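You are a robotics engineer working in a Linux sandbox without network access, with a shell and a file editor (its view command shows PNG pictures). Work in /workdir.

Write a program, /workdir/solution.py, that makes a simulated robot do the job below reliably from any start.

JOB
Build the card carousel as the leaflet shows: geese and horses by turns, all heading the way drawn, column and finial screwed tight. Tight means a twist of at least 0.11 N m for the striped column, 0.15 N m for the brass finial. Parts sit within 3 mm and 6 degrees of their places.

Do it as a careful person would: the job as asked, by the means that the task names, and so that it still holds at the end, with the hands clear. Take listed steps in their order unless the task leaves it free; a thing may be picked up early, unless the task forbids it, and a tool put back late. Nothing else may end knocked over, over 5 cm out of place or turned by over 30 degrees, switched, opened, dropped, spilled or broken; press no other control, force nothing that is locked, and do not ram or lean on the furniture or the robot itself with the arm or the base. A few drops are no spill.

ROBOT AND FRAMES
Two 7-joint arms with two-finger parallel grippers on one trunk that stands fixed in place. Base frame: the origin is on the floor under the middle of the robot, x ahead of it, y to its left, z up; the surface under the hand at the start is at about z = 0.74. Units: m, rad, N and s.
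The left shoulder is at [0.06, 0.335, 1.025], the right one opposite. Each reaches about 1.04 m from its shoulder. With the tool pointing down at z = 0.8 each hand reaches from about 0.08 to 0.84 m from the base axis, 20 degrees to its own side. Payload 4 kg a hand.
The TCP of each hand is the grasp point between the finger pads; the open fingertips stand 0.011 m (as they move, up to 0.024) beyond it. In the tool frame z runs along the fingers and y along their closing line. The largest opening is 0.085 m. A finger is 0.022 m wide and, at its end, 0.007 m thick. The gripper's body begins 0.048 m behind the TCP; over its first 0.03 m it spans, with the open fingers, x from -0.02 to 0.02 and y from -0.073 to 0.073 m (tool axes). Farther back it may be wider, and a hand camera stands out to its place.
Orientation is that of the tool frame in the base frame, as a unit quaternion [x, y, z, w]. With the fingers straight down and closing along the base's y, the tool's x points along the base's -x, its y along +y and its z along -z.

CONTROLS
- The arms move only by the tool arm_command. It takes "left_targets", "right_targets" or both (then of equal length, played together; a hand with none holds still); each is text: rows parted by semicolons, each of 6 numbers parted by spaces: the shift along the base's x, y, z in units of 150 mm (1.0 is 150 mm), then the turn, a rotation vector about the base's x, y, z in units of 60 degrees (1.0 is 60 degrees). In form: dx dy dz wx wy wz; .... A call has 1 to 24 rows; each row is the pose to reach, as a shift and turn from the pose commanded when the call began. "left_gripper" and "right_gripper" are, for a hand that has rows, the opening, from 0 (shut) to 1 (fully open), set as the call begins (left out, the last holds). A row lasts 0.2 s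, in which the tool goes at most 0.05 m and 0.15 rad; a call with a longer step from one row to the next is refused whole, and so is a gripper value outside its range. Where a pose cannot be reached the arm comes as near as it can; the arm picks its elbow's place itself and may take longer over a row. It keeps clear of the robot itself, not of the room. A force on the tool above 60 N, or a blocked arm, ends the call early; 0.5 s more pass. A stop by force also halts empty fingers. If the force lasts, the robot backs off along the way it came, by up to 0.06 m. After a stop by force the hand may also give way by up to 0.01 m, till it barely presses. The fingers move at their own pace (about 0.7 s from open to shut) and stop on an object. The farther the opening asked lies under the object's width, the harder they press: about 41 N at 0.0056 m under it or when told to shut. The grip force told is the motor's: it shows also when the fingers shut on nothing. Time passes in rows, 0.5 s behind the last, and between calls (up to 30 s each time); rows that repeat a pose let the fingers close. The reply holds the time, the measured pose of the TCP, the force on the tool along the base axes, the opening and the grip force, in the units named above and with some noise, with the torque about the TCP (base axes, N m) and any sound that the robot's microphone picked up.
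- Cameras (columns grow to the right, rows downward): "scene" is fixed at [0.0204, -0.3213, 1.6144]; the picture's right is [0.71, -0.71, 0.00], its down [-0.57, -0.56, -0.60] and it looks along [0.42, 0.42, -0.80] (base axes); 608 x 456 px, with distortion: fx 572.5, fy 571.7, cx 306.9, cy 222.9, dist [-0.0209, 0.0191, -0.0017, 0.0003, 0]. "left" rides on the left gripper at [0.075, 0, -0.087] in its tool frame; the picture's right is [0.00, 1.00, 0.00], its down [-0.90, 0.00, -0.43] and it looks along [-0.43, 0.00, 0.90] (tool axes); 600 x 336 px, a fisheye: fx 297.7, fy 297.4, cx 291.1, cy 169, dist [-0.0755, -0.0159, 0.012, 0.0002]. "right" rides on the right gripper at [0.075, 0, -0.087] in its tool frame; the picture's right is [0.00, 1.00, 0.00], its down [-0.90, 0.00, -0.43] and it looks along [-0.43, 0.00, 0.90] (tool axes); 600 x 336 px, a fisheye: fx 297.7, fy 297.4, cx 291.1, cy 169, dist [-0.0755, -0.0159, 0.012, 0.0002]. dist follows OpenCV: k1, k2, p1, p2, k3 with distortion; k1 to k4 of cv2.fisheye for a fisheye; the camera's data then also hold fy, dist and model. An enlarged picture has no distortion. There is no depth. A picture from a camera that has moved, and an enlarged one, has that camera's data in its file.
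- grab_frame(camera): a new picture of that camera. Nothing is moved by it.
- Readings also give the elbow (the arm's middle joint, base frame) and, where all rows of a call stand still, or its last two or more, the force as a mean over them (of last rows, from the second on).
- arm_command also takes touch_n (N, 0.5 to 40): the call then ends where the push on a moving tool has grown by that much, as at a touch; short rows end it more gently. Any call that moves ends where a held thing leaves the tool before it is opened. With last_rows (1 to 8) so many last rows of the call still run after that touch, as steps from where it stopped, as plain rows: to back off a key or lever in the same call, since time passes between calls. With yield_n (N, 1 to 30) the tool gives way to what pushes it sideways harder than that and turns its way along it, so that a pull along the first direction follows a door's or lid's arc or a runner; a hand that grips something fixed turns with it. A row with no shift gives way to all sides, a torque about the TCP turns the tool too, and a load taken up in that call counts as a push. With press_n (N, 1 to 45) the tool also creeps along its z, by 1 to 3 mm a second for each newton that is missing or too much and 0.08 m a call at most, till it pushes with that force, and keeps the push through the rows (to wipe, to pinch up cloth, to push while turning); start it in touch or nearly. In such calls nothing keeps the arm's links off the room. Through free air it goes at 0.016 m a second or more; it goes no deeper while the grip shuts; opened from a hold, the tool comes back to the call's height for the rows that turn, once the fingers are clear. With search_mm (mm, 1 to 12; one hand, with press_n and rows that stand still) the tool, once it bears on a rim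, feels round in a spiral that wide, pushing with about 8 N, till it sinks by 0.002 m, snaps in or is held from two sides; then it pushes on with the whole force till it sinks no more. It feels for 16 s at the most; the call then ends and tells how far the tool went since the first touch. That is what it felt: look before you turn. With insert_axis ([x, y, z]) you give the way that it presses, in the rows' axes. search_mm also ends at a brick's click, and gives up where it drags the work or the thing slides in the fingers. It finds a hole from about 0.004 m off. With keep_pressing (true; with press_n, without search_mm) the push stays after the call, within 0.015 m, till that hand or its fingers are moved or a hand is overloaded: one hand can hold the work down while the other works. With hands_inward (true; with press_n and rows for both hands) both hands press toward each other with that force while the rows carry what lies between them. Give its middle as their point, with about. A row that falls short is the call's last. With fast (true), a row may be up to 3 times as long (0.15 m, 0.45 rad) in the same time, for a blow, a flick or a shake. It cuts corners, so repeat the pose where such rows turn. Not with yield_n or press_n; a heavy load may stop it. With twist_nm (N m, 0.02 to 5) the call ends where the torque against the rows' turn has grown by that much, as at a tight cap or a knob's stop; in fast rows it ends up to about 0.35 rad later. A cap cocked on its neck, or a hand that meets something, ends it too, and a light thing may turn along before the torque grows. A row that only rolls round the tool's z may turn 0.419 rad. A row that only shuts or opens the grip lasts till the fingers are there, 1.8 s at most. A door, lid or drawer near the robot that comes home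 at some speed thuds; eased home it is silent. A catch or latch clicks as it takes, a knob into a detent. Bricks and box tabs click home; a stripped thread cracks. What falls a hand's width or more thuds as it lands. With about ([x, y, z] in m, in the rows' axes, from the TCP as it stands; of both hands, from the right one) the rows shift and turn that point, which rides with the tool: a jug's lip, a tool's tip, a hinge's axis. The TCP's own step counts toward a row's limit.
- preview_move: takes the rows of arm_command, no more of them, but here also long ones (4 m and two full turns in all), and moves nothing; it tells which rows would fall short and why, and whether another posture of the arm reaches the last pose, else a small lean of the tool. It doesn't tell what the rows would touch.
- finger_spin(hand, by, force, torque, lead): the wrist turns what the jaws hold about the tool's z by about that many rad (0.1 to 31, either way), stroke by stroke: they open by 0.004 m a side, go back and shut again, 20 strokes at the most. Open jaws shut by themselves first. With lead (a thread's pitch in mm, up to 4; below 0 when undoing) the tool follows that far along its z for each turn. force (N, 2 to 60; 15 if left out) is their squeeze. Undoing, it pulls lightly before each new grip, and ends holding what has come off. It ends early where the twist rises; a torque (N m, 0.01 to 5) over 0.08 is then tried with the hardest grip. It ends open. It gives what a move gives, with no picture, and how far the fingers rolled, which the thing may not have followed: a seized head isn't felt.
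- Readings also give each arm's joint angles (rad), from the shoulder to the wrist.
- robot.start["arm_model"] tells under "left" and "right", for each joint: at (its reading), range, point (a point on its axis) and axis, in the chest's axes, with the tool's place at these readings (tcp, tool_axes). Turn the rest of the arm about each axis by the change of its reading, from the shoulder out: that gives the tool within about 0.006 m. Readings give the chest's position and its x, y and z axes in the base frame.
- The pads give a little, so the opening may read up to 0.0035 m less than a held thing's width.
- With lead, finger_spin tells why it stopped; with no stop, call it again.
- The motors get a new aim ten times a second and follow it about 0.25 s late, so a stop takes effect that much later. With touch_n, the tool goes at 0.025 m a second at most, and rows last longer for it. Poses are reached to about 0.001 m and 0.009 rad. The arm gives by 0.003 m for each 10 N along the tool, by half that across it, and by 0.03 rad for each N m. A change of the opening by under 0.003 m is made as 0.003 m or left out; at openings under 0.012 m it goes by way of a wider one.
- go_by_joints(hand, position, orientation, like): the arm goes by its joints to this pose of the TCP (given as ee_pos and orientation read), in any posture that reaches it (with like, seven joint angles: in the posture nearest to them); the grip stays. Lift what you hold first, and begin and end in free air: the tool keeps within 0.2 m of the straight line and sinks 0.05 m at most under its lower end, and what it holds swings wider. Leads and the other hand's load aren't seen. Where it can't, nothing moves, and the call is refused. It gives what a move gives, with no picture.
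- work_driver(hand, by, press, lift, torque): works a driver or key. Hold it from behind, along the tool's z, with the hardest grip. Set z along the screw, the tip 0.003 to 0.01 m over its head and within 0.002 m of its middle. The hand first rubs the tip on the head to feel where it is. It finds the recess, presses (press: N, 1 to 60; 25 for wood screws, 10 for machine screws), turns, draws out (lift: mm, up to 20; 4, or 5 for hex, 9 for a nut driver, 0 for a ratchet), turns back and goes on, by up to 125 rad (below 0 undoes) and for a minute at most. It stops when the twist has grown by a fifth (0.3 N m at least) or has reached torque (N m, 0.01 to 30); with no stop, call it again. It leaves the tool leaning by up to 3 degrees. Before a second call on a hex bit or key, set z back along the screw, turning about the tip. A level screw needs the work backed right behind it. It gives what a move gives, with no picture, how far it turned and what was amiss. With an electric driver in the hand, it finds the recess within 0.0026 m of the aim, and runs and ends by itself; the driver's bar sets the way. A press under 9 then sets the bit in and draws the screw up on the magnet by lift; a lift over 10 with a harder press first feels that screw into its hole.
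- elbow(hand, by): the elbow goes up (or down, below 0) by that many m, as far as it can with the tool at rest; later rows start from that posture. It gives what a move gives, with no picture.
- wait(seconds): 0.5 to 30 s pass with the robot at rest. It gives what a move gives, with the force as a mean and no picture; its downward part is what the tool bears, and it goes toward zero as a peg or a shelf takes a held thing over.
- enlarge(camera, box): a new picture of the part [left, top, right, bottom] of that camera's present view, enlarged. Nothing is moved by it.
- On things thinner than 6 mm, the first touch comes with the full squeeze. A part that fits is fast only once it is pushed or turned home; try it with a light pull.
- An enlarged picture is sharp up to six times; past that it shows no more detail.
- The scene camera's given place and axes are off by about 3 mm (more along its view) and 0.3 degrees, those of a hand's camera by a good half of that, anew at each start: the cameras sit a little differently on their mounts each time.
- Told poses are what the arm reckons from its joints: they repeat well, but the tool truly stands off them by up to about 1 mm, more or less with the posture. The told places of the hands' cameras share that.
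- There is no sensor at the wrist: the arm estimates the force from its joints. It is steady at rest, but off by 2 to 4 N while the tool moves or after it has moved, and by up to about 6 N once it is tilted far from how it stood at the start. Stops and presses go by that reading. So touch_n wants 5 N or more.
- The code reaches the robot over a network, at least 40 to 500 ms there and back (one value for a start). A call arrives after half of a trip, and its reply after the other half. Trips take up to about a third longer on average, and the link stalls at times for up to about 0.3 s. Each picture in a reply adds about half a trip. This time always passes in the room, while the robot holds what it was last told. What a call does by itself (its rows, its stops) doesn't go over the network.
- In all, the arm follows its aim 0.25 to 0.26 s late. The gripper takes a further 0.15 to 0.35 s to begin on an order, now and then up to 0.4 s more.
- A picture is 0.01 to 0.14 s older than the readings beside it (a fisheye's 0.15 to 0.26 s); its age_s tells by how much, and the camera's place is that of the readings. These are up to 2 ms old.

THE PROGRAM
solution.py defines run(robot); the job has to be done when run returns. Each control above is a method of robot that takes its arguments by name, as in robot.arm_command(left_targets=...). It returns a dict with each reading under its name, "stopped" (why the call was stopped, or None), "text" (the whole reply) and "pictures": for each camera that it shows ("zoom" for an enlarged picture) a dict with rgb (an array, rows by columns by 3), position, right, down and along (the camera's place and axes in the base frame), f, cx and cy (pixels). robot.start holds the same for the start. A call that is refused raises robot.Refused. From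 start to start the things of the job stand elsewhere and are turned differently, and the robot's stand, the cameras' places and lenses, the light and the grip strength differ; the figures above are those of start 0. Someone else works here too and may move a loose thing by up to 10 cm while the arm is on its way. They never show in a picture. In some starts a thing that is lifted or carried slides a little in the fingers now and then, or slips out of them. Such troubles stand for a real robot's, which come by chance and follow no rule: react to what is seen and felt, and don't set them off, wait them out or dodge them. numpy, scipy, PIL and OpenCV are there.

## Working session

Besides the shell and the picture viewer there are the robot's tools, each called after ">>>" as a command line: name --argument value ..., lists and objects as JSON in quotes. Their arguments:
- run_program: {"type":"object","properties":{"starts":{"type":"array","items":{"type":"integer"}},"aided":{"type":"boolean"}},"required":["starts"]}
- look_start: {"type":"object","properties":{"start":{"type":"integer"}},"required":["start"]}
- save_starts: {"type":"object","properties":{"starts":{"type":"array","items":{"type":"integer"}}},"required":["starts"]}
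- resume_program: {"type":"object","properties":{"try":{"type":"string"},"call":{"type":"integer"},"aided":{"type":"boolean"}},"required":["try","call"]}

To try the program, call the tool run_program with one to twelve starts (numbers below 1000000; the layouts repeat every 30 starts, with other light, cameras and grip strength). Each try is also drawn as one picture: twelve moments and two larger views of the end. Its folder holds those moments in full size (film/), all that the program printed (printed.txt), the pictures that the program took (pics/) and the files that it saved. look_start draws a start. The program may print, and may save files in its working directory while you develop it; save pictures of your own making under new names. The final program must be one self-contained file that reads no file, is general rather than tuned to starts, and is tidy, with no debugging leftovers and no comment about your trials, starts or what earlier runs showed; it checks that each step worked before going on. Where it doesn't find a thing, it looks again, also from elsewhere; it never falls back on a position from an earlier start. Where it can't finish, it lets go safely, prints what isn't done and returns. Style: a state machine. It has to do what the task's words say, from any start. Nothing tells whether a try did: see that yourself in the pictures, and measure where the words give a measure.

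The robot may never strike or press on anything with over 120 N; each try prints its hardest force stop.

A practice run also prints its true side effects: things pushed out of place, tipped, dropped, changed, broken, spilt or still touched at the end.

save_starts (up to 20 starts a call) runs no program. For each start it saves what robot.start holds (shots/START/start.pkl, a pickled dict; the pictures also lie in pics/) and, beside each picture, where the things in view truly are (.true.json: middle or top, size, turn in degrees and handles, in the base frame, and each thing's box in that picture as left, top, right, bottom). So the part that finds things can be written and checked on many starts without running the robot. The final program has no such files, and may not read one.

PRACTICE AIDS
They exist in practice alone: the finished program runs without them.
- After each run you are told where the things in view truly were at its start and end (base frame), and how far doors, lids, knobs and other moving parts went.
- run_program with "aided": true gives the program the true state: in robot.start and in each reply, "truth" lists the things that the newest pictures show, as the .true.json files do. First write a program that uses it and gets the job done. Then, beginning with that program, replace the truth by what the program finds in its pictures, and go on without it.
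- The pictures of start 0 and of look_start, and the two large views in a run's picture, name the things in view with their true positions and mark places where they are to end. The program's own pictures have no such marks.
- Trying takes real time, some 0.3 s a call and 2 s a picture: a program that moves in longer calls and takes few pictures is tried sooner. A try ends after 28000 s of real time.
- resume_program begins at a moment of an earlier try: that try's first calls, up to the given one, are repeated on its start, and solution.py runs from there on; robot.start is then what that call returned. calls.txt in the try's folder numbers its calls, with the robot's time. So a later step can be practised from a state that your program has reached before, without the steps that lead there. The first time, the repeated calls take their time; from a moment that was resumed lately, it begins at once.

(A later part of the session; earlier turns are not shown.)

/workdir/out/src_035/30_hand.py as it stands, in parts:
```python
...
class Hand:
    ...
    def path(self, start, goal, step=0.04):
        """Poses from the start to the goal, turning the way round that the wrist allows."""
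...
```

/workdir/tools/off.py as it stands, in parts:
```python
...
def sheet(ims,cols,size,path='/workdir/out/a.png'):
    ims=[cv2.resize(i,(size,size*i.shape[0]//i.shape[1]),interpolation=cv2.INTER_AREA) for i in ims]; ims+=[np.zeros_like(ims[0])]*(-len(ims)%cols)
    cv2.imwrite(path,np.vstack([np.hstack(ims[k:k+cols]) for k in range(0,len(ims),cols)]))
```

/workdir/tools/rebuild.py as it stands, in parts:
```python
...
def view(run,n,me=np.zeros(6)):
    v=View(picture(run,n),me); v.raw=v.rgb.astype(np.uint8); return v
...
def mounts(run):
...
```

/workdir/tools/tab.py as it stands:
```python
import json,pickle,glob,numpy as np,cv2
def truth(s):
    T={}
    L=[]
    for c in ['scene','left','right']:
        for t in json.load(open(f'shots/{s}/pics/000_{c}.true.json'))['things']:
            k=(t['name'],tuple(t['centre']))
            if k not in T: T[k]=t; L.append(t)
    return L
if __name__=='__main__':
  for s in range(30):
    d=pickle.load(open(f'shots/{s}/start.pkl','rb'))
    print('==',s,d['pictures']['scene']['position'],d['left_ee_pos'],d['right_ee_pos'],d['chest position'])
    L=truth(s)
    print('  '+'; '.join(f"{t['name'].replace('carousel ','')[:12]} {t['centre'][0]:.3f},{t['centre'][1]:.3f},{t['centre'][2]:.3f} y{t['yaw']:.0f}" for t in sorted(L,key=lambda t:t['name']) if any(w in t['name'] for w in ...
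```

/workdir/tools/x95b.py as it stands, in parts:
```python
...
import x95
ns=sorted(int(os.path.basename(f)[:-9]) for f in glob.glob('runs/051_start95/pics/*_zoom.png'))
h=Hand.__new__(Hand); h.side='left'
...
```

```bash
cd /workdir && cat src/25_kinds.py && sed -n 1,200p src/30_hand.py
```

```text
# ---------------------------------------------------------------- the kinds of parts

class Prism:
    """A solid along z: a rectangle with these half sides, widened all round by the radius."""

    def __init__(self, low, high, radius=0.0, half=(0, 0), x=0.0):
        self.low, self.high, self.radius, self.half, self.x = low, high, radius, np.array(half), x

    def distance(self, points):
        """How far points lie outside it."""
        x, y, z = points.T
        x, y = np.maximum(np.abs(x - self.x) - self.half[0], 0), np.maximum(np.abs(y) - self.half[1], 0)
        beside = np.maximum(np.sqrt(x * x + y * y) - self.radius, 0)
        beyond = np.maximum(np.maximum(self.low - z, z - self.high), 0)
        return np.sqrt(beside * beside + beyond * beyond)

    def surface(self, spacing=12 * MM):
        corners = np.array([(1, 1, 0), (-1, 1, 0), (-1, -1, 0), (1, -1, 0), (1, 1, 0)]) * np.append(self.half, 0)
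        rim = (ring(0, self.radius, max(8, int(6 * self.radius / spacing))) if self.radius
               else np.concatenate([corners[1:], polygon(corners, spacing)[:, 0]]))
        levels = np.linspace(self.low, self.high, int((self.high - self.low) / (1.5 * spacing)) + 2)
        return np.concatenate([rim + [self.x, 0, z] for z in levels])


def ring(z, radius, count):
    return circle(z, radius, count)[:, 0]


def rings(count, *levels):
    """Points on circles about z, each given in millimetres as its height and radius."""
    return np.concatenate([ring(z * MM, radius * MM, count) for z, radius in levels])


def on_axis(*heights):
    return np.outer(heights, EZ) * MM


def fingertip_reach(opening):
    """How far the fingertips stand beyond the TCP; they swing out on a link as they shut."""
    return np.sqrt(57.5 ** 2 - (opening / MM / 2 - 5.5) ** 2) * MM - 33 * MM


@dataclass
class Grip:
    """A way to hold a part."""
    tool: Pose      # in the part's frame
    width: float
    opening: float  # of the fingers before they shut, and after they let go
    dislike: float = 0.0


def grips(width, lowest, inset, tilts, yaws=range(0, 360, 15), x=0.0):
    """Grips on a thing this wide with no finger lower than lowest.

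    The tool's axis meets the upright through x at inset behind the fingertips. The first tilt is liked best.
    """
    choices, opening = [], width + (14 * MM if width < 10 * MM else 12 * MM)
    for tilt in np.array(tilts) * DEG:
        z = lowest + inset * np.cos(tilt) + FINGER_WIDTH / 2 * abs(np.sin(tilt))
        back = Pose((inset - fingertip_reach(width)) * EZ)
        choices += [Grip(Pose([x, 0, z], tool_axes(yaw * DEG, tilt)) @ back, width, opening,
                         0.7 * abs(tilt - tilts[0] * DEG)) for yaw in yaws]
    return choices


def leaning_grips(width, lowest):
    """Grips on a round part that stands too close to something for an upright hand."""
    return [replace(grip, dislike=1.0) for grip in grips(width, lowest, 3 * MM, (-25, 25), range(0, 360, 30))]


LAID = Pose(R=turn(90 * DEG * EY))  # a round part on its side, with its top towards x
ROUND_ROLLS = [(1.5 * abs(roll), roll) for roll in degrees(-30, 31, 10)]
FACES, EDGES = [(0.0, -90 * DEG), (0.0, 90 * DEG)], [(0.0, 0.0), (0.0, np.pi)]
SLOPING_FACES = [(0.0, roll + slope * DEG) for _, roll in FACES for slope in (-5, 0, 5)]
ON_ITS_SIDE, ON_A_FACE = ((90, 0),), ((90, -90), (90, 90))  # ways to lie, as lean and roll in degrees
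ON_ITS_RIM = ((60, 0), (80, 0))
ON_AN_EDGE, PROPPED_UP = ((77, 0), (77, 180), (109, 180)), ((2, 0), (15, 0), (28, 0), (41, 0))
LEANING = ((0, 0), (20, -90), (20, 90), (55, -90), (55, 90))


def lying_grips(width, along, depth, rolls=ROUND_ROLLS, spare=12 * MM, dislike=0.0):
    """Grips on a part that lies on its side: upright ones, and such that can stand it up.

    The fingers reach below its axis by the depth, and come down with this much to spare between them.
    rolls are their turns about that axis, each with its dislike.
    """
    return [Grip(LAID.inverse() @ grip.tool.turned(roll * EX, np.zeros(3)), width, width + spare,
                 dislike + 0.3 * grip.dislike + cost)
            for yaw, tilts in ((0, (-45, -55, -35, -20, 0, 15, 30)), (180, (0, -30, -15, 20, -45, -55)))
            for grip in grips(width, -depth, 0.7 * depth, tilts, (yaw,), along) for cost, roll in rolls]


def edge_grips(width, along, rolls=FACES, dislike=0.0):
    """Grips on the edges of a flat part that lies on either face; the deeper, the better.

    Leaning fingers pinch with their lower corners alone, so it is these that are put at the place along the part.
    """
    return [replace(grip, tool=grip.tool.shifted(7 * MM * np.sign(round(grip.tool.R[2, 2], 2)) * EZ))
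            for depth in millimetres(2.2, 1.2, 0.2)
            for grip in lying_grips(width, along, depth, rolls, 8 * MM, dislike + 0.3 - 130 * depth)]


@dataclass(eq=False)
class Kind:
    """What is known of a part before it is seen."""
    name: str
    shape: Callable
    patches: list                       # its colours, as it stands
    solids: list                        # its bulk
    seat: float                         # the height of its foot in the carousel
    rests: tuple = (MAT_Z,)             # heights at which its foot may be found
    period: float = 0.0                 # the turn after which it looks alike; 0 if it is round
    falls: tuple = (PROPPED_UP,)        # the sorts of ways in which it may come to lie
    grips: list = field(default_factory=list)
    lying_grips: list = field(default_factory=list)
    lying_patches: dict = field(default_factory=dict)  # its colours for each such sort, if they differ
    socket: Callable = None             # the shape of what it is put on or in, with the origin at the mouth
    mouth: float = 0.0                  # the height of that mouth
    foot: Callable = None               # for a slim part, the shape of the end that goes in
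    beyond_foot: Callable = None
    twist: float = 0.0                  # the least twist that counts as tight, in N m
    run_down: float = 0.0               # how far it is turned briskly down its thread
    home: float = 0.0                   # and how far in all, at the least
    signs: int = 0                      # how many signs of tightness it takes

    def __post_init__(self):
        self.surface = np.concatenate([solid.surface() for solid in self.solids])
        self.thread = THREAD_LENGTH if self.twist else 0.0
        self.height = self.surface[:, 2].max()
        self.middle = self.height / 2 * EZ
        self.size = np.linalg.norm(self.surface - self.middle, axis=1).max()
        self.radius = np.linalg.norm(self.surface[:, :2], axis=1).max()

    def standing(self, step):
        """The ways in which it may stand over the origin, by steps of turn."""
        return [Pose(z * EZ).spun(yaw) for z in self.rests for yaw in np.arange(0, self.period or step, step)]

    def fallen(self, step, floors, ways=None):
        """The poses in which it may lie on these floors, in the given ways or any, with its middle over the origin."""
        tipped = [Pose(R=turn(lean * DEG * EY)) @ Pose(-self.middle).spun(roll * DEG)
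                  for lean, roll in ways or sum(self.falls, ())]
        return [Pose((z - pose.point(self.surface)[:, 2].min()) * EZ).spun(yaw) @ pose
                for pose in tipped for z in floors for yaw in np.arange(0, 2 * np.pi, step)]

    def guesses(self, spotted):
        """How it may be placed where it was spotted, each with its leeway about its middle; the likeliest first."""
        middle, sector, spin = spotted.point(self.middle), 60 * DEG, 32 if self.period else 0
        yaws = sector * np.array([0, 3, 1, -1, 2, -2] if self.period > sector else [0])
        standing = [(Pose(at_height(middle, z)).spun(spotted.yaw + yaw), leeway(10, 10, 0, (0, 0, spin)))
                    for z in sorted(self.rests, key=lambda z: abs(z - spotted.p[2])) for yaw in yaws]
        if not spotted.toppled:
            tipped = [(spotted, leeway(10, 10, 12, (20, 20, spin)))]
            upright = tipped + standing if spotted.p[2] > max(self.rests) + 3 * MM else standing + tipped
        elif self.foot:
            return [(spotted @ Pose(R=turn(flip * EZ)), leeway(8, 12, 8, (25, 12, 35))) for flip in (0, np.pi)]
        else:
            upright = [(spotted, leeway(6, 10, max(0.17 * self.height / MM, 6), (12, 12, 0)))] + standing
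        floor = BASE_TOP if spotted.point(self.surface)[:, 2].min() > BASE_TOP - 5 * MM else MAT_Z
        lying = self.fallen(sector, (floor,), self.falls[-1]) if self.lying_grips and not self.foot else []
        return upright + [(pose.shifted(at_height(middle, 0)), leeway(8, 10, 10, (32, 25, 0))) for pose in lying]

    def second_guesses(self, pose):
        """For a fallen slim part of which only the pole has been fitted: rolled any way, and with either end first."""
        poses = [pose, pose.turned(np.pi * pose.R[:, 0], pose.point(self.middle))]
        return [(guess, leeway(3, 3, 10, (4, 4, 180))) for guess in poses if self.foot and pose.lean > 20 * DEG]

    def unrolled(self, pose):
        """A pose in which a fallen round part looks the same, but has no roll and, if it is the washer, its top up."""
        axis = -pose.R[:, 2] if self is WASHER and pose.R[2, 2] < 0 else pose.R[:, 2]
        return Pose(pose.point(self.middle), turn(np.arccos(axis[2]) * EY)).spun(bearing(axis)) @ Pose(-self.middle)


def figure(name, body, colour, points):
    own = [Patch(colour, points, 0.7), Patch("gold yellow", on_axis(24, 32, 68, 80, 94), 0.6),
           Patch("white pink", in_plane((-12, 68), (-14, 80), (14, 86)), wanted=False)]
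    in_holder = [Patch("wood", millimetres((12, 6, 10), (-12, 6, 10), (12, -6, 10), (-12, -6, 10))),
                 Patch("white pink wood", rings(8, (30, 30)), 0.8, wanted=False)]
    face_up = [Patch(colour, in_plane((-3, 5), (3, 5)), 0.4),
               Patch("gold", in_plane((-11, 21), (11, 21), (-11, 90), (11, 90), (0, 110)), wanted=False)]
    beside_pole = millimetres(*[(0, y, z) for y in (-12, 12) for z in (8, 82, 96)])
    edge_up = [Patch(f"{colour} gold yellow", on_axis(*heights), 0.8) for heights in ((4, 12, 22, 32), (76, 86, 96))]
    edge_up += [Patch(f"{colour} gold", points, wanted=False) for points in (beside_pole, on_axis(-10, 112))]
    solids = [Prism(0, TAB_LENGTH + FIGURE_HEIGHT, half=millimetres(3.5, 1.5)),
              Prism(27 * MM, 74 * MM, half=millimetres(23, 1.5))]
    return Kind(
        name, joined(lower_pole_shape, upper_pole_shape, card(body)), own + in_holder, solids, DECK_TOP - TAB_LENGTH,
        rests=(HOLDER_TOP - TAB_LENGTH,), period=2 * np.pi, falls=(ON_A_FACE, ON_AN_EDGE, LEANING),
        grips=grips(FIGURE_THICKNESS, 76 * MM, 17 * MM, (30, 20, 25, 35), (0, 180)),
        lying_grips=(edge_grips(7 * MM, 92 * MM) + edge_grips(22 * MM, 12 * MM, dislike=0.3)
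                     + lying_grips(FIGURE_THICKNESS, 88 * MM, 12 * MM, EDGES, 14 * MM)
                     + lying_grips(FIGURE_THICKNESS, 50 * MM, 4 * MM, EDGES, 14 * MM, dislike=0.5)),
        lying_patches={ON_A_FACE: own + face_up, ON_AN_EDGE: own[:1] + edge_up, LEANING: own + face_up},
        socket=raised(slot_shape, -TAB_LENGTH), mouth=DECK_TOP, foot=tab_shape, beyond_foot=beyond_tab)


BASE = Kind(
    "base", base_shape,
    [Patch("mint", np.concatenate([rings(16, (20, 70)), rings(4, (20, 35))])),
     Patch("mint", rings(16, (20, 83)), wanted=False), Patch("gold yellow", on_axis(35, 45, 55), 0.6)],
    [Prism(0, BASE_HEIGHT, BASE_RADIUS), Prism(BASE_HEIGHT, BASE_HEIGHT + SPINDLE_LENGTH, SHAFT_RADIUS)], MAT_Z)

WASHER = Kind(
    "washer", washer_shape,
    [Patch("blue", rings(8, (4, 11))), Patch("blue", rings(8, (4, 22)), wanted=False)],
    [Prism(0, WASHER_HEIGHT, WASHER_RADIUS)], BASE_TOP, rests=(MAT_Z + 8 * MM, MAT_Z), falls=(PROPPED_UP, ON_ITS_RIM),
    grips=grips(2 * WASHER_RADIUS, 0.3 * MM, 0, (0,)),
    lying_grips=lying_grips(2 * WASHER_RADIUS, WASHER_HEIGHT / 2, 9 * MM), socket=shaft_shape, mouth=SPINDLE_TOP)

DECK = Kind(
    "deck", deck_shape,
    [Patch("yellow", np.concatenate([rings(16, (10, 64)), rings(6, (10, 32))])),
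     Patch("yellow", rings(16, (10, 78)), wanted=False)],
    [Prism(0, DECK_HEIGHT, DECK_RADIUS), Prism(DECK_HEIGHT, DECK_HEIGHT + DECK_HUB_HEIGHT, DECK_HUB_RADIUS)],
    BASE_TOP + WASHER_HEIGHT, period=60 * DEG,
    grips=grips(2 * DECK_HUB_RADIUS, DECK_HEIGHT + 2 * MM, 6 * MM, (0, -10, -20)),
    socket=shaft_shape, mouth=SPINDLE_TOP)

COLUMN = Kind(
    "column", column_shape,
    [Patch("red pink white", rings(4, (5, 8), (26, 8), (51, 8), (76, 8))),
     Patch("red", rings(5, (11, 7), (41, 7), (71, 7)), 0.3), Patch("gold", on_axis(92, 99, 106, 113, 120, 127), 0.6),
     Patch("red pink", np.concatenate([rings(4, (21, 32), (61, 32)), on_axis(-14, 99, 107)]), wanted=False)],
    [Prism(0, COLUMN_HEIGHT, COLUMN_RADIUS), Prism(COLUMN_HEIGHT, COLUMN_HEIGHT + ROD_LENGTH, SHAFT_RADIUS)],
    COLUMN_TOP - COLUMN_HEIGHT, falls=(ON_ITS_SIDE,),
    grips=grips(2 * COLUMN_RADIUS, COLUMN_HEIGHT - 11 * MM, 0, (0,)) + leaning_grips(2 * COLUMN_RADIUS, 52 * MM),
    lying_grips=(lying_grips(2 * COLUMN_RADIUS, 58 * MM, 13 * MM)
                 + lying_grips(2 * COLUMN_RADIUS, 58 * MM, 9 * MM, dislike=0.3)
                 + lying_grips(2 * SHAFT_RADIUS, COLUMN_HEIGHT + 27 * MM, 11 * MM, dislike=0.8)
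                 + lying_grips(2 * SHAFT_RADIUS, COLUMN_HEIGHT + 27 * MM, 5 * MM, spare=6 * MM, dislike=1.1)
                 + lying_grips(2 * COLUMN_RADIUS, 50 * MM, 5 * MM, spare=6 * MM, dislike=1.0)
                 + lying_grips(2 * COLUMN_RADIUS, 25 * MM, 5 * MM, spare=6 * MM, dislike=1.2)),
    socket=shaft_shape, mouth=SPINDLE_TOP, twist=0.11, run_down=1068 * DEG, home=1086 * DEG, signs=6)

GOOSE = figure("goose", GOOSE_BODY, "white", in_plane((-15, 46), (-8, 41), (5, 43), (8, 50), (11.5, 62), (12, 70)))
HORSE = figure("horse", HORSE_BODY, "pink", in_plane((-10, 50), (-2, 46), (7, 49), (11, 60), (17, 63), (-15, 36)))

CANOPY = Kind(
    "canopy", canopy_shape,
    [Patch("red pink white", np.concatenate([rings(16, (9, 72)), rings(7, (23, 40))])),
     Patch("red", rings(19, (14, 60)), 0.4), Patch("red", rings(19, (6, 86)), wanted=False),
     Patch("yellow", rings(4, (48, 8)), 0.6)],
    [Prism(0, 12 * MM, CANOPY_RADIUS), Prism(12 * MM, 22 * MM, 62 * MM), Prism(22 * MM, 32 * MM, 40 * MM),
     Prism(32 * MM, CANOPY_HEIGHT, CANOPY_HUB_RADIUS)],
    CANOPY_TOP - CANOPY_HEIGHT,
    grips=grips(2 * CANOPY_HUB_RADIUS, CANOPY_HEIGHT - CANOPY_HUB_HEIGHT + 1 * MM, 6 * MM, (0, -10, -20)),
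    socket=raised(shaft_shape, CANOPY_SKIRT), mouth=ROD_TOP - CANOPY_SKIRT)

FINIAL = Kind(
    "finial", finial_shape,
    [Patch("gold yellow", np.concatenate([rings(6, (7, 7)), rings(3, (21, 4))])), Patch("gold", rings(6, (9, 6)), 0.5),
     Patch("yellow wood", rings(10, (7, 21)), wanted=False)],
    [Prism(0, FINIAL_WAIST, FINIAL_RADIUS), Prism(FINIAL_WAIST, FINIAL_HEIGHT, FINIAL_TOP_RADIUS)],
    CANOPY_TOP, falls=(ON_ITS_SIDE,),
    grips=grips(2 * FINIAL_RADIUS, 2 * MM, 0, (0,)) + leaning_grips(2 * FINIAL_RADIUS, 1 * MM),
    lying_grips=lying_grips(2 * FINIAL_RADIUS, 13 * MM, 9 * MM),
    socket=shaft_shape, mouth=ROD_TOP, twist=0.15, run_down=1125 * DEG, home=1175 * DEG, signs=3)

FLAG_PATCHES = [Patch("blue", in_plane((6, 29.5), (6, 34.5), (12, 32)), 0.5),
                Patch("wood", on_axis(18, 26, 34, 42, 50), 0.6)]
FLAG = Kind(
    "flag", flag_shape,
    FLAG_PATCHES + [Patch("wood", rings(6, (11, 8))), Patch("wood blue", rings(8, (11, 26)), 0.8, wanted=False)],
    [Prism(0, FLAG_LENGTH, FLAG_RADIUS), Prism(24 * MM, 40 * MM, half=millimetres(12, 1), x=14 * MM)],
    FINIAL_TOP - FLAG_DEPTH, period=2 * np.pi, falls=(ON_A_FACE,),
    grips=grips(2 * FLAG_RADIUS, 36 * MM, 12 * MM, (20, 10, 30), (0, 180)),
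    lying_grips=(edge_grips(2 * FLAG_RADIUS, 51 * MM, SLOPING_FACES)
                 + edge_grips(2 * FLAG_RADIUS, 11 * MM, SLOPING_FACES, 0.3)),
    lying_patches={ON_A_FACE: FLAG_PATCHES + [Patch("wood", on_axis(4, 11), 0.5),
                                              Patch("blue", in_plane((-7, 30), (14, 19), (14, 42)), wanted=False)]},
    socket=socket_shape, mouth=FINIAL_TOP, foot=flag_foot_shape, beyond_foot=beyond_flag_foot)

FIGURES = (GOOSE, HORSE)
STEPS = [WASHER, DECK, COLUMN] + 3 * [GOOSE] + 3 * [HORSE] + [CANOPY, FINIAL, FLAG]


# ---------------------------------------------------------------- the hands

def finger_surfaces(opening):
    """Points on each of the two fingers, in the tool's axes."""
    heights = np.arange(0, 50, 7) * MM
    thickness = np.interp(heights, millimetres(0, 15, 22, 45), millimetres(7, 8, 15, 28))
    half_width = np.interp(heights, millimetres(25, 60), millimetres(11, 20))
    finger = np.array([(x * half, opening / 2 + y, fingertip_reach(opening) - height)
                       for height, thick, half in zip(heights, thickness, half_width)
                       for x in np.linspace(-1, 1, 5) for y in (0, thick)])
    return finger, finger * [1, -1, 1]


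def hand_solids(opening):
    """A gripper behind its fingers, its camera and its wrist, in the tool's axes."""
    links = [Prism(z, z, half=(15 * MM, shut + (73 * MM - shut) * opening / FULL_OPENING))
             for z, shut in millimetres((-37, 40), (-48, 50), (-62, 62), (-78, 62))]
    boxes = [Prism(low, high, half=half, x=x) for low, high, x, *half in millimetres(
        (-78, -37, 0, 20, 38), (-120, -80, -43, 13, 18), (-126, -80, 68, 32, 16), (-180, -140, 58, 25, 46))]
    return links + boxes + [Prism(-240 * MM, -78 * MM, 39 * MM), Prism(-360 * MM, -240 * MM, 60 * MM)]


@lru_cache(maxsize=64)
def hand_surface(opening):
    behind = [solid.surface(np.clip(-solid.high / 8, 8 * MM, 25 * MM)) for solid in hand_solids(opening)]
    return np.concatenate([*finger_surfaces(opening), *behind])


def lean_and_spin(pose):
    """A tool's axes as its yaw with the fingers down, and the level rotation vector that then leans it."""
    leaning = turn_onto(-EZ, pose.R[:, 2])
    return turn_vector(leaning), bearing(leaning.T @ pose.R[:, 1]) - np.pi / 2


def level_frame(point, tool):
    """An upright frame at the point, with its y along the tool's closing line."""
    return Pose(point).spun(bearing(tool.R[:, 1]) - np.pi / 2)


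def way_out(tool):
    """The steepest direction in which open fingers leave a thing without brushing it, scaled to a rise of 1."""
    closing = tool.R[:, 1]
    return (EZ - closing[2] * closing) / (1 - closing[2] ** 2)


def thinned(way, step, angle):
    """Of stacked poses close together, those after the first that lie about a step or an angle apart."""
    strides = np.maximum(np.linalg.norm(np.diff(way.p, axis=0), axis=1) / step, turn_between(way[1:], way[:-1]) / angle)
    covered = np.cumsum(strides)
    marks = np.linspace(0, covered[-1], int(covered[-1]) + 2)[1:-1]
    return [way[k + 1] for k in np.searchsorted(covered, marks)] + [way[-1]]


class Link:
    """The robot and its newest readings."""

    def __init__(self, robot):
        self.robot = robot
        self.readings = robot.start

    def call(self, control, **arguments):
        try:
            reply = getattr(self.robot, control)(**arguments)
        except self.robot.Refused as refusal:
            raise Trouble(f"{control} was refused: {refusal}") from None
        if "t" in reply:
            self.readings = reply
        return reply


class Hand:
    """One arm, its gripper and its camera."""

    def __init__(self, link, side):
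        self.link, self.side = link, side
        self.sense = 1 if side == "left" else -1
        self.lens = link.robot.start["pictures"][side]
        self.mount_error = np.zeros(6)
        self.astray = False  # whether it has fallen short of its commanded pose
        self.rest = Pose([0.38, 0.56 * self.sense, 1.05], tool_axes(170 * DEG * self.sense))

    def reading(self, name):
        return np.array(self.link.readings[f"{self.side}_{name}"])

    @property
    def pose(self):
        return Pose(self.reading("ee_pos"), Rotation.from_quat(self.reading("orientation")).as_matrix())

    @property
    def width(self):
        return float(self.reading("width"))

    @property
    def joints(self):
        return self.reading("joint angles")

    def posture(self, pose):
        """With the elbow up: the arm's stretch, and the wrist's swivel, bend and roll at this pose."""
        z = pose.R[..., 2]
        span = pose.p - WRIST_TO_TCP * z - SHOULDER[self.side]
        stretch, side = np.linalg.norm(span, axis=-1), unit(np.cross(EZ, span))
        cosine = np.clip((UPPER_ARM ** 2 + stretch ** 2 - FOREARM ** 2) / (2 * UPPER_ARM * stretch), -1, 1)[..., None]
        forearm = unit(span - UPPER_ARM * (cosine * unit(span) + np.sqrt(1 - cosine ** 2) * np.cross(unit(span), side)))
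        hinge = unit(np.cross(forearm, z))
        return (stretch, angle_about(forearm, side, hinge), np.arccos(dot(forearm, z)),
                angle_about(z, hinge, -pose.R[..., 1]))

    def strain(self, pose):
        """How awkward a pose is for the arm; up to 1 it is likely to be reached."""
        stretch, swivel, bend, roll = self.posture(pose)
        return np.max(np.abs([(stretch - 0.5) / 0.22, swivel / 2.0, (bend - 1.1) / 0.85, roll / 3.3]), axis=0)

    def effort(self, pose, limit=1.0):
        """The cost of a pose in a plan; it grows with the strain, and as the wrist nears the trunk."""
        strain, wrist = self.strain(pose), pose.p - WRIST_TO_TCP * pose.R[..., 2]
        off_trunk = np.hypot(np.maximum(wrist[..., 0], 0), np.maximum(self.sense * wrist[..., 1] + 0.05, 0))
        return np.where(strain > limit, np.inf, strain ** 4 + 15 * np.maximum(0.3 - off_trunk, 0))

    def way(self, start, goal, bow=np.zeros(3), straighten=0.0):
        """Stacked poses from the start to the goal, turning the way round that the wrist allows.

        Midway they lie off the straight line by the bow, and lose that share of their lean.
        """
        share = np.linspace(0, 1, 400)[:, None]
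        bulge = np.sin(np.pi * share)
        (lean, spin), (last_lean, last_spin) = lean_and_spin(start), lean_and_spin(goal)
        leans = turns((lean + share * (last_lean - lean)) * (1 - straighten * bulge))
        for swing in sorted(wrap(last_spin - spin) + 2 * np.pi * np.array([-1, 0, 1]), key=abs)[:2]:
            way = Pose(start.p + share * (goal.p - start.p) + bulge * bow,
                       leans @ turns((spin + share * swing) * EZ) @ tool_axes(0))
            rolls = np.unwrap(np.append(self.sense * self.joints[6], self.posture(way)[3]))
            if abs(swing) < 5 * DEG or abs(rolls[-1]) < np.pi + (0.3 if abs(swing) < 20 * DEG else 0):
                break
        return way

    def rows(self, poses):
        """The shifts and turns that lead from the present pose through these, also beyond half a turn."""
        here, turned, rows = self.pose, np.zeros(3), []
        for pose in poses:
            short = turn_vector(pose.R @ here.R.T)
            turned = min(short, short - 2 * np.pi * unit(short + 1e-12), key=lambda v: np.linalg.norm(v - turned))
            rows.append(np.append(pose.p - here.p, turned))
        return rows

    def targets(self, rows):
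        units = np.repeat([0.15, 60 * DEG], 3)
        return {f"{self.side}_targets": ";".join(" ".join(f"{v:.6f}" for v in row / units) for row in rows)}

    def can_follow(self, way, *onward):
        """Asks the robot whether the arm gets to this way, along it, and from there to the onward poses."""
        poses = [way[0]] + thinned(way, 0.06, 0.25)
        kept = np.unique(np.linspace(0, len(poses) - 1, 24 - len(onward)).round().astype(int))
        reply = self.link.call("preview_move", **self.targets(self.rows([poses[k] for k in kept] + list(onward))))
        return "fall short" not in reply["text"]

    def send(self, rows, **options):
        """Rows of shifts and turns from the pose last commanded; returns why they were stopped, if they were."""
        reply = self.link.call("arm_command", **self.targets(rows), **options)
        self.astray = self.astray or "out of reach" in reply["text"]
        return reply["stopped"]

    def follow(self, way, step=0.04):
        poses = thinned(way, step, 0.12) + [way[-1]]
        for k in range(0, len(poses), 24):
            stopped = self.send(self.rows(poses[k:k + 24]))
            if stopped or self.astray:
                raise Trouble(f"the {self.side} arm did not get through: {stopped or 'out of reach'}")

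    def move(self, goal):
        self.follow(self.way(self.pose, goal))

    def settle(self):
        """Brings the commanded pose back to where the arm is, after it fell short."""
        if self.astray:
            self.astray = False
            self.swing(self.pose, self.joints)

    def swing(self, goal, like):
        """Goes by the joints, in the posture nearest to these angles; returns whether the robot took the order."""
        try:
            self.link.call("go_by_joints", hand=self.side, position=goal.p.tolist(), like=like.tolist(),
                           orientation=Rotation.from_matrix(goal.R).as_quat().tolist())
        except Trouble:
            return False
        return True

    def shift(self, by, step=0.02, **options):
        """A straight move from the pose last commanded; returns why it was stopped, if it was."""
        count = int(np.linalg.norm(by) / step) + 1
        for rows in np.array_split(np.tile(np.append(by / count, np.zeros(3)), (count, 1)), -(-count // 24)):
            stopped = self.send(np.cumsum(rows, axis=0), **options)
            if stopped:
                return stopped
        return None

    def roll(self, angle, step, **options):
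        """Turns the tool about the upright; returns why it was stopped, if it was."""
        angles = np.linspace(0, angle, int(abs(angle) / step) + 2)
```

```bash
cd /workdir && head -5 runs/079_start110/calls.txt | cut -c1-250; grep -n "left the tool" runs/079_start110/calls.txt | cut -c1-200; ls runs/079_start110/pics | grep "left.png\|right.png" | tr '\n' ' ' | sed 's/.png//g'; echo; ls runs/079_start110/pics | grep "zoom.png" | sed 's/_zoom.png//' | tr '\n' ' '; cat tools/off.py; cat tools/dry.py | head -80
```

```text
1 0.1 s preview_move
2 5.6 s arm_command
3 6.6 s arm_command
4 6.8 s preview_move
5 6.9 s preview_move
000_left 000_right 010_left 014_left 019_left 023_left 030_right 035_right 039_right 044_right 1003_left 1007_left 1014_left 1018_left 1022_left 1026_left 1030_left 1034_left 1038_left 1042_left 1050_left 1055_left 1059_left 1063_left 1067_left 1071_left 1075_left 1079_left 1086_left 1090_left 1094_left 1098_left 1102_left 1106_left 1110_left 1114_left 1121_left 1125_left 1129_left 1133_left 1137_left 1142_left 1146_left 1150_left 1158_right 1160_right 1162_right 138_right 141_right 143_right 195_right 197_right 199_right 244_left 246_left 249_left 281_left 283_left 285_left 390_right 392_right 394_right 438_right 440_right 442_right 498_left 502_left 506_left 510_left 517_right 521_right 525_right 529_right 556_right 558_right 560_right 563_right 565_right 567_right 569_right 673_right 675_right 677_right 781_right 783_right 786_right 833_left 837_left 841_left 845_left 853_right 857_right 861_right 865_right 883_left 887_left 891_left 895_left 901_right 905_right 909_right 913_right 942_left 946_left 950_left 954_left 958_left 962_left 966_left 970_left 979_left 983_left 987_left 991_left 995_left 999_left 
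054 058 063 067 072 076 084 088 093 097 102 106 111 116 122 133 134 137 152 153 159 166 170 178 188 189 194 208 209 215 222 227 233 243 256 260 266 275 276 280 296 352 353 358 362 368 375 386 389 402 403 408 412 416 421 434 437 454 455 459 465 471 481 534 538 545 577 581 588 599 603 612 625 630 638 651 655 662 685 690 698 710 714 723 735 739 747 760 764 770 794 798 806 818 822 870 874 918 922 929 # offline helpers without hooks
import sys,glob,pickle,time,os; sys.path.insert(0,'/workdir/tools'); os.chdir('/workdir')
import lib
from lib import *
np.set_printoptions(precision=1,suppress=True,linewidth=200)
KINDS={k.name:k for k in [BASE]+STEPS}
def thaw(v):
    v.raw=cv2.imdecode(v.raw,1); v.rgb=v.raw.astype(np.float32)
    v.rgb[np.unpackbits(v.nan)[:v.rgb[...,0].size].reshape(v.rgb.shape[:2])>0]=np.nan; return v
def unpack(path):
    v,f,p=pickle.load(open(path,'rb'))[:3]; return ([thaw(x) for x in v] if isinstance(v,list) else thaw(v)),f,p
def overlay(v,shape,*poses):
    im=np.nan_to_num(getattr(v,'raw',v.rgb)).astype(float); im[np.isnan(v.rgb[...,0])]*=[.6,.6,1.5]
    im=(255*(im.clip(0,255)/255)**.75).astype(np.uint8)[...,::-1].copy()
    for pose,c in zip(poses,[(255,0,255),(0,255,255),(255,255,0)]):
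        for u in v.project(seen_outline(shape,pose,v)[:,0]): cv2.circle(im,tuple(int(x) for x in np.round(u*8).clip(-1e5,1e5)),10,c,-1,cv2.LINE_AA,3)
    return im
def sheet(ims,cols,size,path='/workdir/out/a.png'):
    ims=[cv2.resize(i,(size,size*i.shape[0]//i.shape[1]),interpolation=cv2.INTER_AREA) for i in ims]; ims+=[np.zeros_like(ims[0])]*(-len(ims)%cols)
    cv2.imwrite(path,np.vstack([np.hstack(ims[k:k+cols]) for k in range(0,len(ims),cols)]))
# planner feasibility on the true layouts (previews stubbed)
import sys,time,pickle; sys.path.insert(0,'/workdir/tools')
from lib import *
from tab import truth
import glob
def leaflets():
    L={}
    for s in range(30):
        for t in truth(s):
            if 'leaflet' in t['name']: L[s]=t
    for f in glob.glob('runs/01[56]_*/survey.pkl'):
        for o in pickle.load(open(f,'rb')):
            for t in o['truth']:
                if 'leaflet' in t['name']: L[int(f[-13:-11])%30]=t
    return L
import os
if not os.path.exists('out/leaflets.pkl'): pickle.dump(leaflets(),open('out/leaflets.pkl','wb'))
LF=pickle.load(open('out/leaflets.pkl','rb'))
class Robot:
    def __init__(s,n): s.start=pickle.load(open(f'shots/{n}/start.pkl','rb'))
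def put(h,pose):
    r=h.link.readings; r[h.side+'_ee_pos']=pose.p; r[h.side+'_orientation']=Rotation.from_matrix(pose.R).as_quat()
    q=list(r[h.side+'_joint angles']); q[6]=h.sense*h.posture(pose)[3]; r[h.side+'_joint angles']=q
WORST=[0]
def follow(h,way,step=0):
    WORST[0]=max(WORST[0],h.strain(way).max()); put(h,way[-1])
Hand.can_follow=lambda *a: True
Hand.follow=follow
def setup(n,flip=0,shift=0*EZ):
    job=Job(Robot(n)); room=job.room; T=truth(n); g=lambda w:[t for t in T if t['name'].split()[-1]==w]
    b=g('base')[0]; yaw=(b['yaw']+90)*DEG
    room.mat=Pose(at_height(b['centre'],MAT_Z)-0.055*heading(yaw)).spun(yaw)
    l=LF.get(n,dict(centre=np.array(b['centre'])+[0.28,0,0],yaw=-90)); ly=(l['yaw']+90)*DEG
    room.leaflet=Pose(at_height(l['centre'],TABLE_Z)-0.0975*heading(ly)).spun(ly)
    room.move_carousel(Pose(at_height(b['centre'],0)+shift))
    for kind in dict.fromkeys(STEPS):
        for part,t in zip(room.loose(kind),g(kind.name)):
            part.pose=Pose(at_height(t['centre'],kind.rests[0])).spun(t['yaw']*DEG)
            if kind is FLAG: part.pose=part.pose@Pose(-0.0115*EX)
            if kind is COLUMN and t['tilt']>45: part.pose=Pose(t['centre']).spun(t['yaw']*DEG+flip*np.pi)@LAID@Pose(-kind.middle)
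        if len(g(kind.name))<len(room.loose(kind)): print('missing',kind.name)
    room.holders=[Pose(at_height(p.pose.p,MAT_Z)) for p in room.parts if p.pose and p.kind in (WASHER,GOOSE,HORSE,FLAG)]
    for h in job.hands: put(h,h.rest)
    return job
class V: pass
def views(job,part,size):
    a=job.planner.viewpoint(job.hands,part.middle,size,part)
    if not a: return ' NOVIEW'
    job.pilot.travel(a[1],a[2]); v=V(); v.eye=(a[2]@CAMERA).p
    b=job.planner.viewpoint([a[1]],part.middle,size,part,v)
    if not b: return ' NOVIEW2'
    job.pilot.travel(b[1],b[2]); ang=np.arccos(unit(v.eye-part.middle)@unit((b[2]@CAMERA).p-part.middle))/DEG
    return ' ang%.0f'%ang if ang<30 else ''
def one(n,rng,shift=0*EZ,kinds=STEPS):
    job=setup(n%30,n//30,shift); room,pl=job.room,job.planner; out='%2d'%n; t0=time.process_time()
    for kind in kinds:
        c=[p for p in room.loose(kind) if p.pose]; WORST[0]=0
        if not c: continue
        part=min(c,key=lambda p:level_distance(p.pose.p,room.carousel.p)); out+=' |'+kind.name[:3]
        try:
          for k in range(4):
            out+=views(job,part,kind.size)
            direct=not part.lying and pl.transfer(part,room.seats(kind))
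            places=room.seats(kind) if direct else pl.way_stations(part)
            plan=direct or pl.transfer(part,places)
            if not plan: out+=' NOPLAN'; break
            c,h,grip=plan; job.pilot.travel(h,over(part.pose@grip.tool,grip.opening,part.top)); put(h,(part.pose@grip.tool).shifted(HOVER*EZ)); job.link.readings[h.side+'_width']=grip.width
            place=pl.place(h,part,grip,places)[1]; out+=' %s%.1f'%(h.side[0]+'R'*(kind is COLUMN and grip.width<.01)+'N'*(grip.opening-grip.width<.007),c)
            room.load=Load(h,part,grip,None)
            if direct:
                s=pl.sighting((place@grip.tool).R,at_height(room.carousel.p,kind.mouth))
                if not s: out+=' NOSIGHT'
                else: job.pilot.travel(h,s[1])
                job.pilot.travel(h,(place@grip.tool).shifted((kind.mouth-kind.seat+HOVER)*EZ))
                if kind is FLAG and abs(wrap(place.yaw-room.mat.yaw+np.pi/2))>.01: out+=' off%.0f'%(wrap(place.yaw-room.mat.yaw+np.pi/2)/DEG)
            else: out+='^' if place.lean<1 else '_'; job.pilot.travel(h,(place@grip.tool).shifted(HOVER*EZ))
            part.pose=place; room.load=None; job.link.readings[h.side+'_width']=grip.opening; put(h,over(place@grip.tool,grip.opening,part.top))
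            if direct:
                room.add_to_carousel(part,place)
                if kind.twist and not pl.turning([part],-STROKE-SNUG): out+=' NOTURN'
```

```bash
cd /workdir && cat > /tmp/a110.py <<'E'
import sys; sys.path.insert(0,'/workdir/tools')
from rebuild import *
run='079_start110'
m=mounts(run)
ims=[view(run,n).raw[...,::-1] for n in (534,538,545,870,874,918,922,929)]
sheet(ims,4,400)
E
python /tmp/a110.py; sed -n 455,560p runs/079_start110/calls.txt | awk '{printf "%s:%s ", $1, substr($4,1,4)}'
```

```text
455:prev 456:prev 457:arm_ 458:grab 459:prev 460:prev 461:arm_ 462:grab 463:prev 464:arm_ 465:prev 466:prev 467:arm_ 468:arm_ 469:grab 470:prev 471:prev 472:arm_ 473:grab 474:prev 475:prev 476:arm_ 477:grab 478:prev 479:prev 480:arm_ 481:grab 482:prev 483:prev 484:arm_ 485:enla 486:prev 487:prev 488:arm_ 489:enla 490:prev 491:prev 492:arm_ 493:prev 494:arm_ 495:arm_ 496:enla 497:arm_ 498:arm_ 499:arm_ 500:arm_ 501:arm_ 502:prev 503:prev 504:arm_ 505:arm_ 506:arm_ 507:grab 508:arm_ 509:grab 510:arm_ 511:grab 512:arm_ 513:grab 514:arm_ 515:grab 516:arm_ 517:grab 518:arm_ 519:grab 520:arm_ 521:arm_ 522:arm_ 523:prev 524:prev 525:arm_ 526:arm_ 527:enla 528:prev 529:prev 530:arm_ 531:enla 532:prev 533:prev 534:prev 535:arm_ 536:prev 537:arm_ 538:enla 539:arm_ 540:arm_ 541:arm_ 542:arm_ 543:arm_ 544:arm_ 545:prev 546:prev 547:arm_ 548:enla 549:prev 550:prev 551:arm_ 552:enla 553:prev 554:prev 555:prev 556:arm_ 557:prev 558:arm_ 559:prev 560:arm_ 
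```

View /workdir/out/a.png

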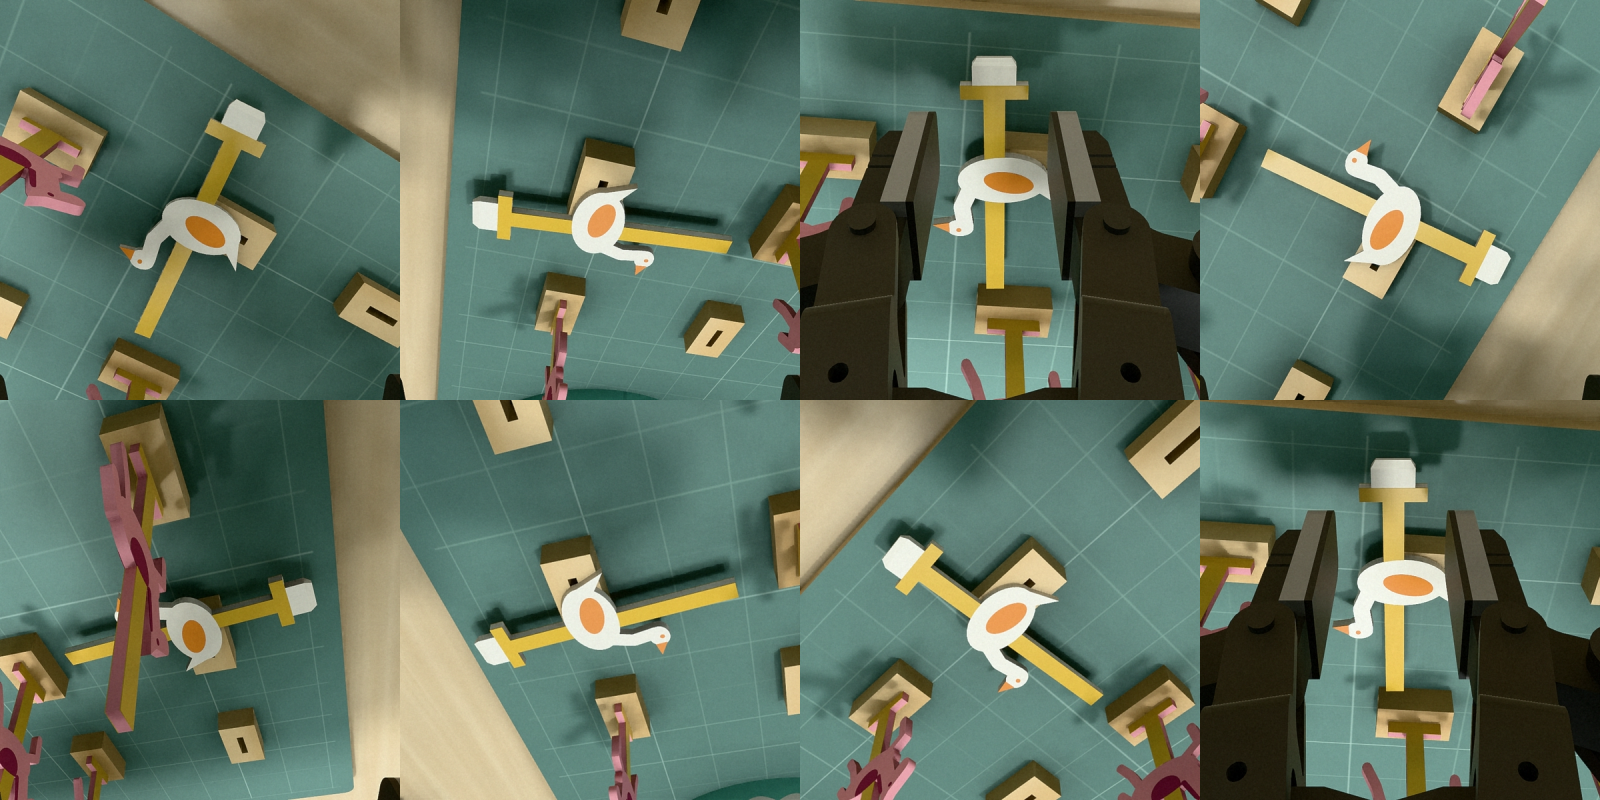

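```bash
cd /workdir && cat > /tmp/a110.py <<'E'
import sys; sys.path.insert(0,'/workdir/tools')
from rebuild import *
run='079_start110'
ns=[454,455,459,465,471,481,556,560,565,569,577,581,588,599,603,612,625,630,638,651,655,662,673,685,690,698,710,714,723,735,739,747,760,764,770,794,798,806,818,822]
ims=[]
for n in ns:
    im=cv2.resize(view(run,n).raw[...,::-1].copy(),(240,240)); cv2.putText(im,str(n),(3,16),0,.6,(0,255,255),2); ims.append(im)
sheet(ims,8,240)
E
python /tmp/a110.py
```

```text
(no output)
```

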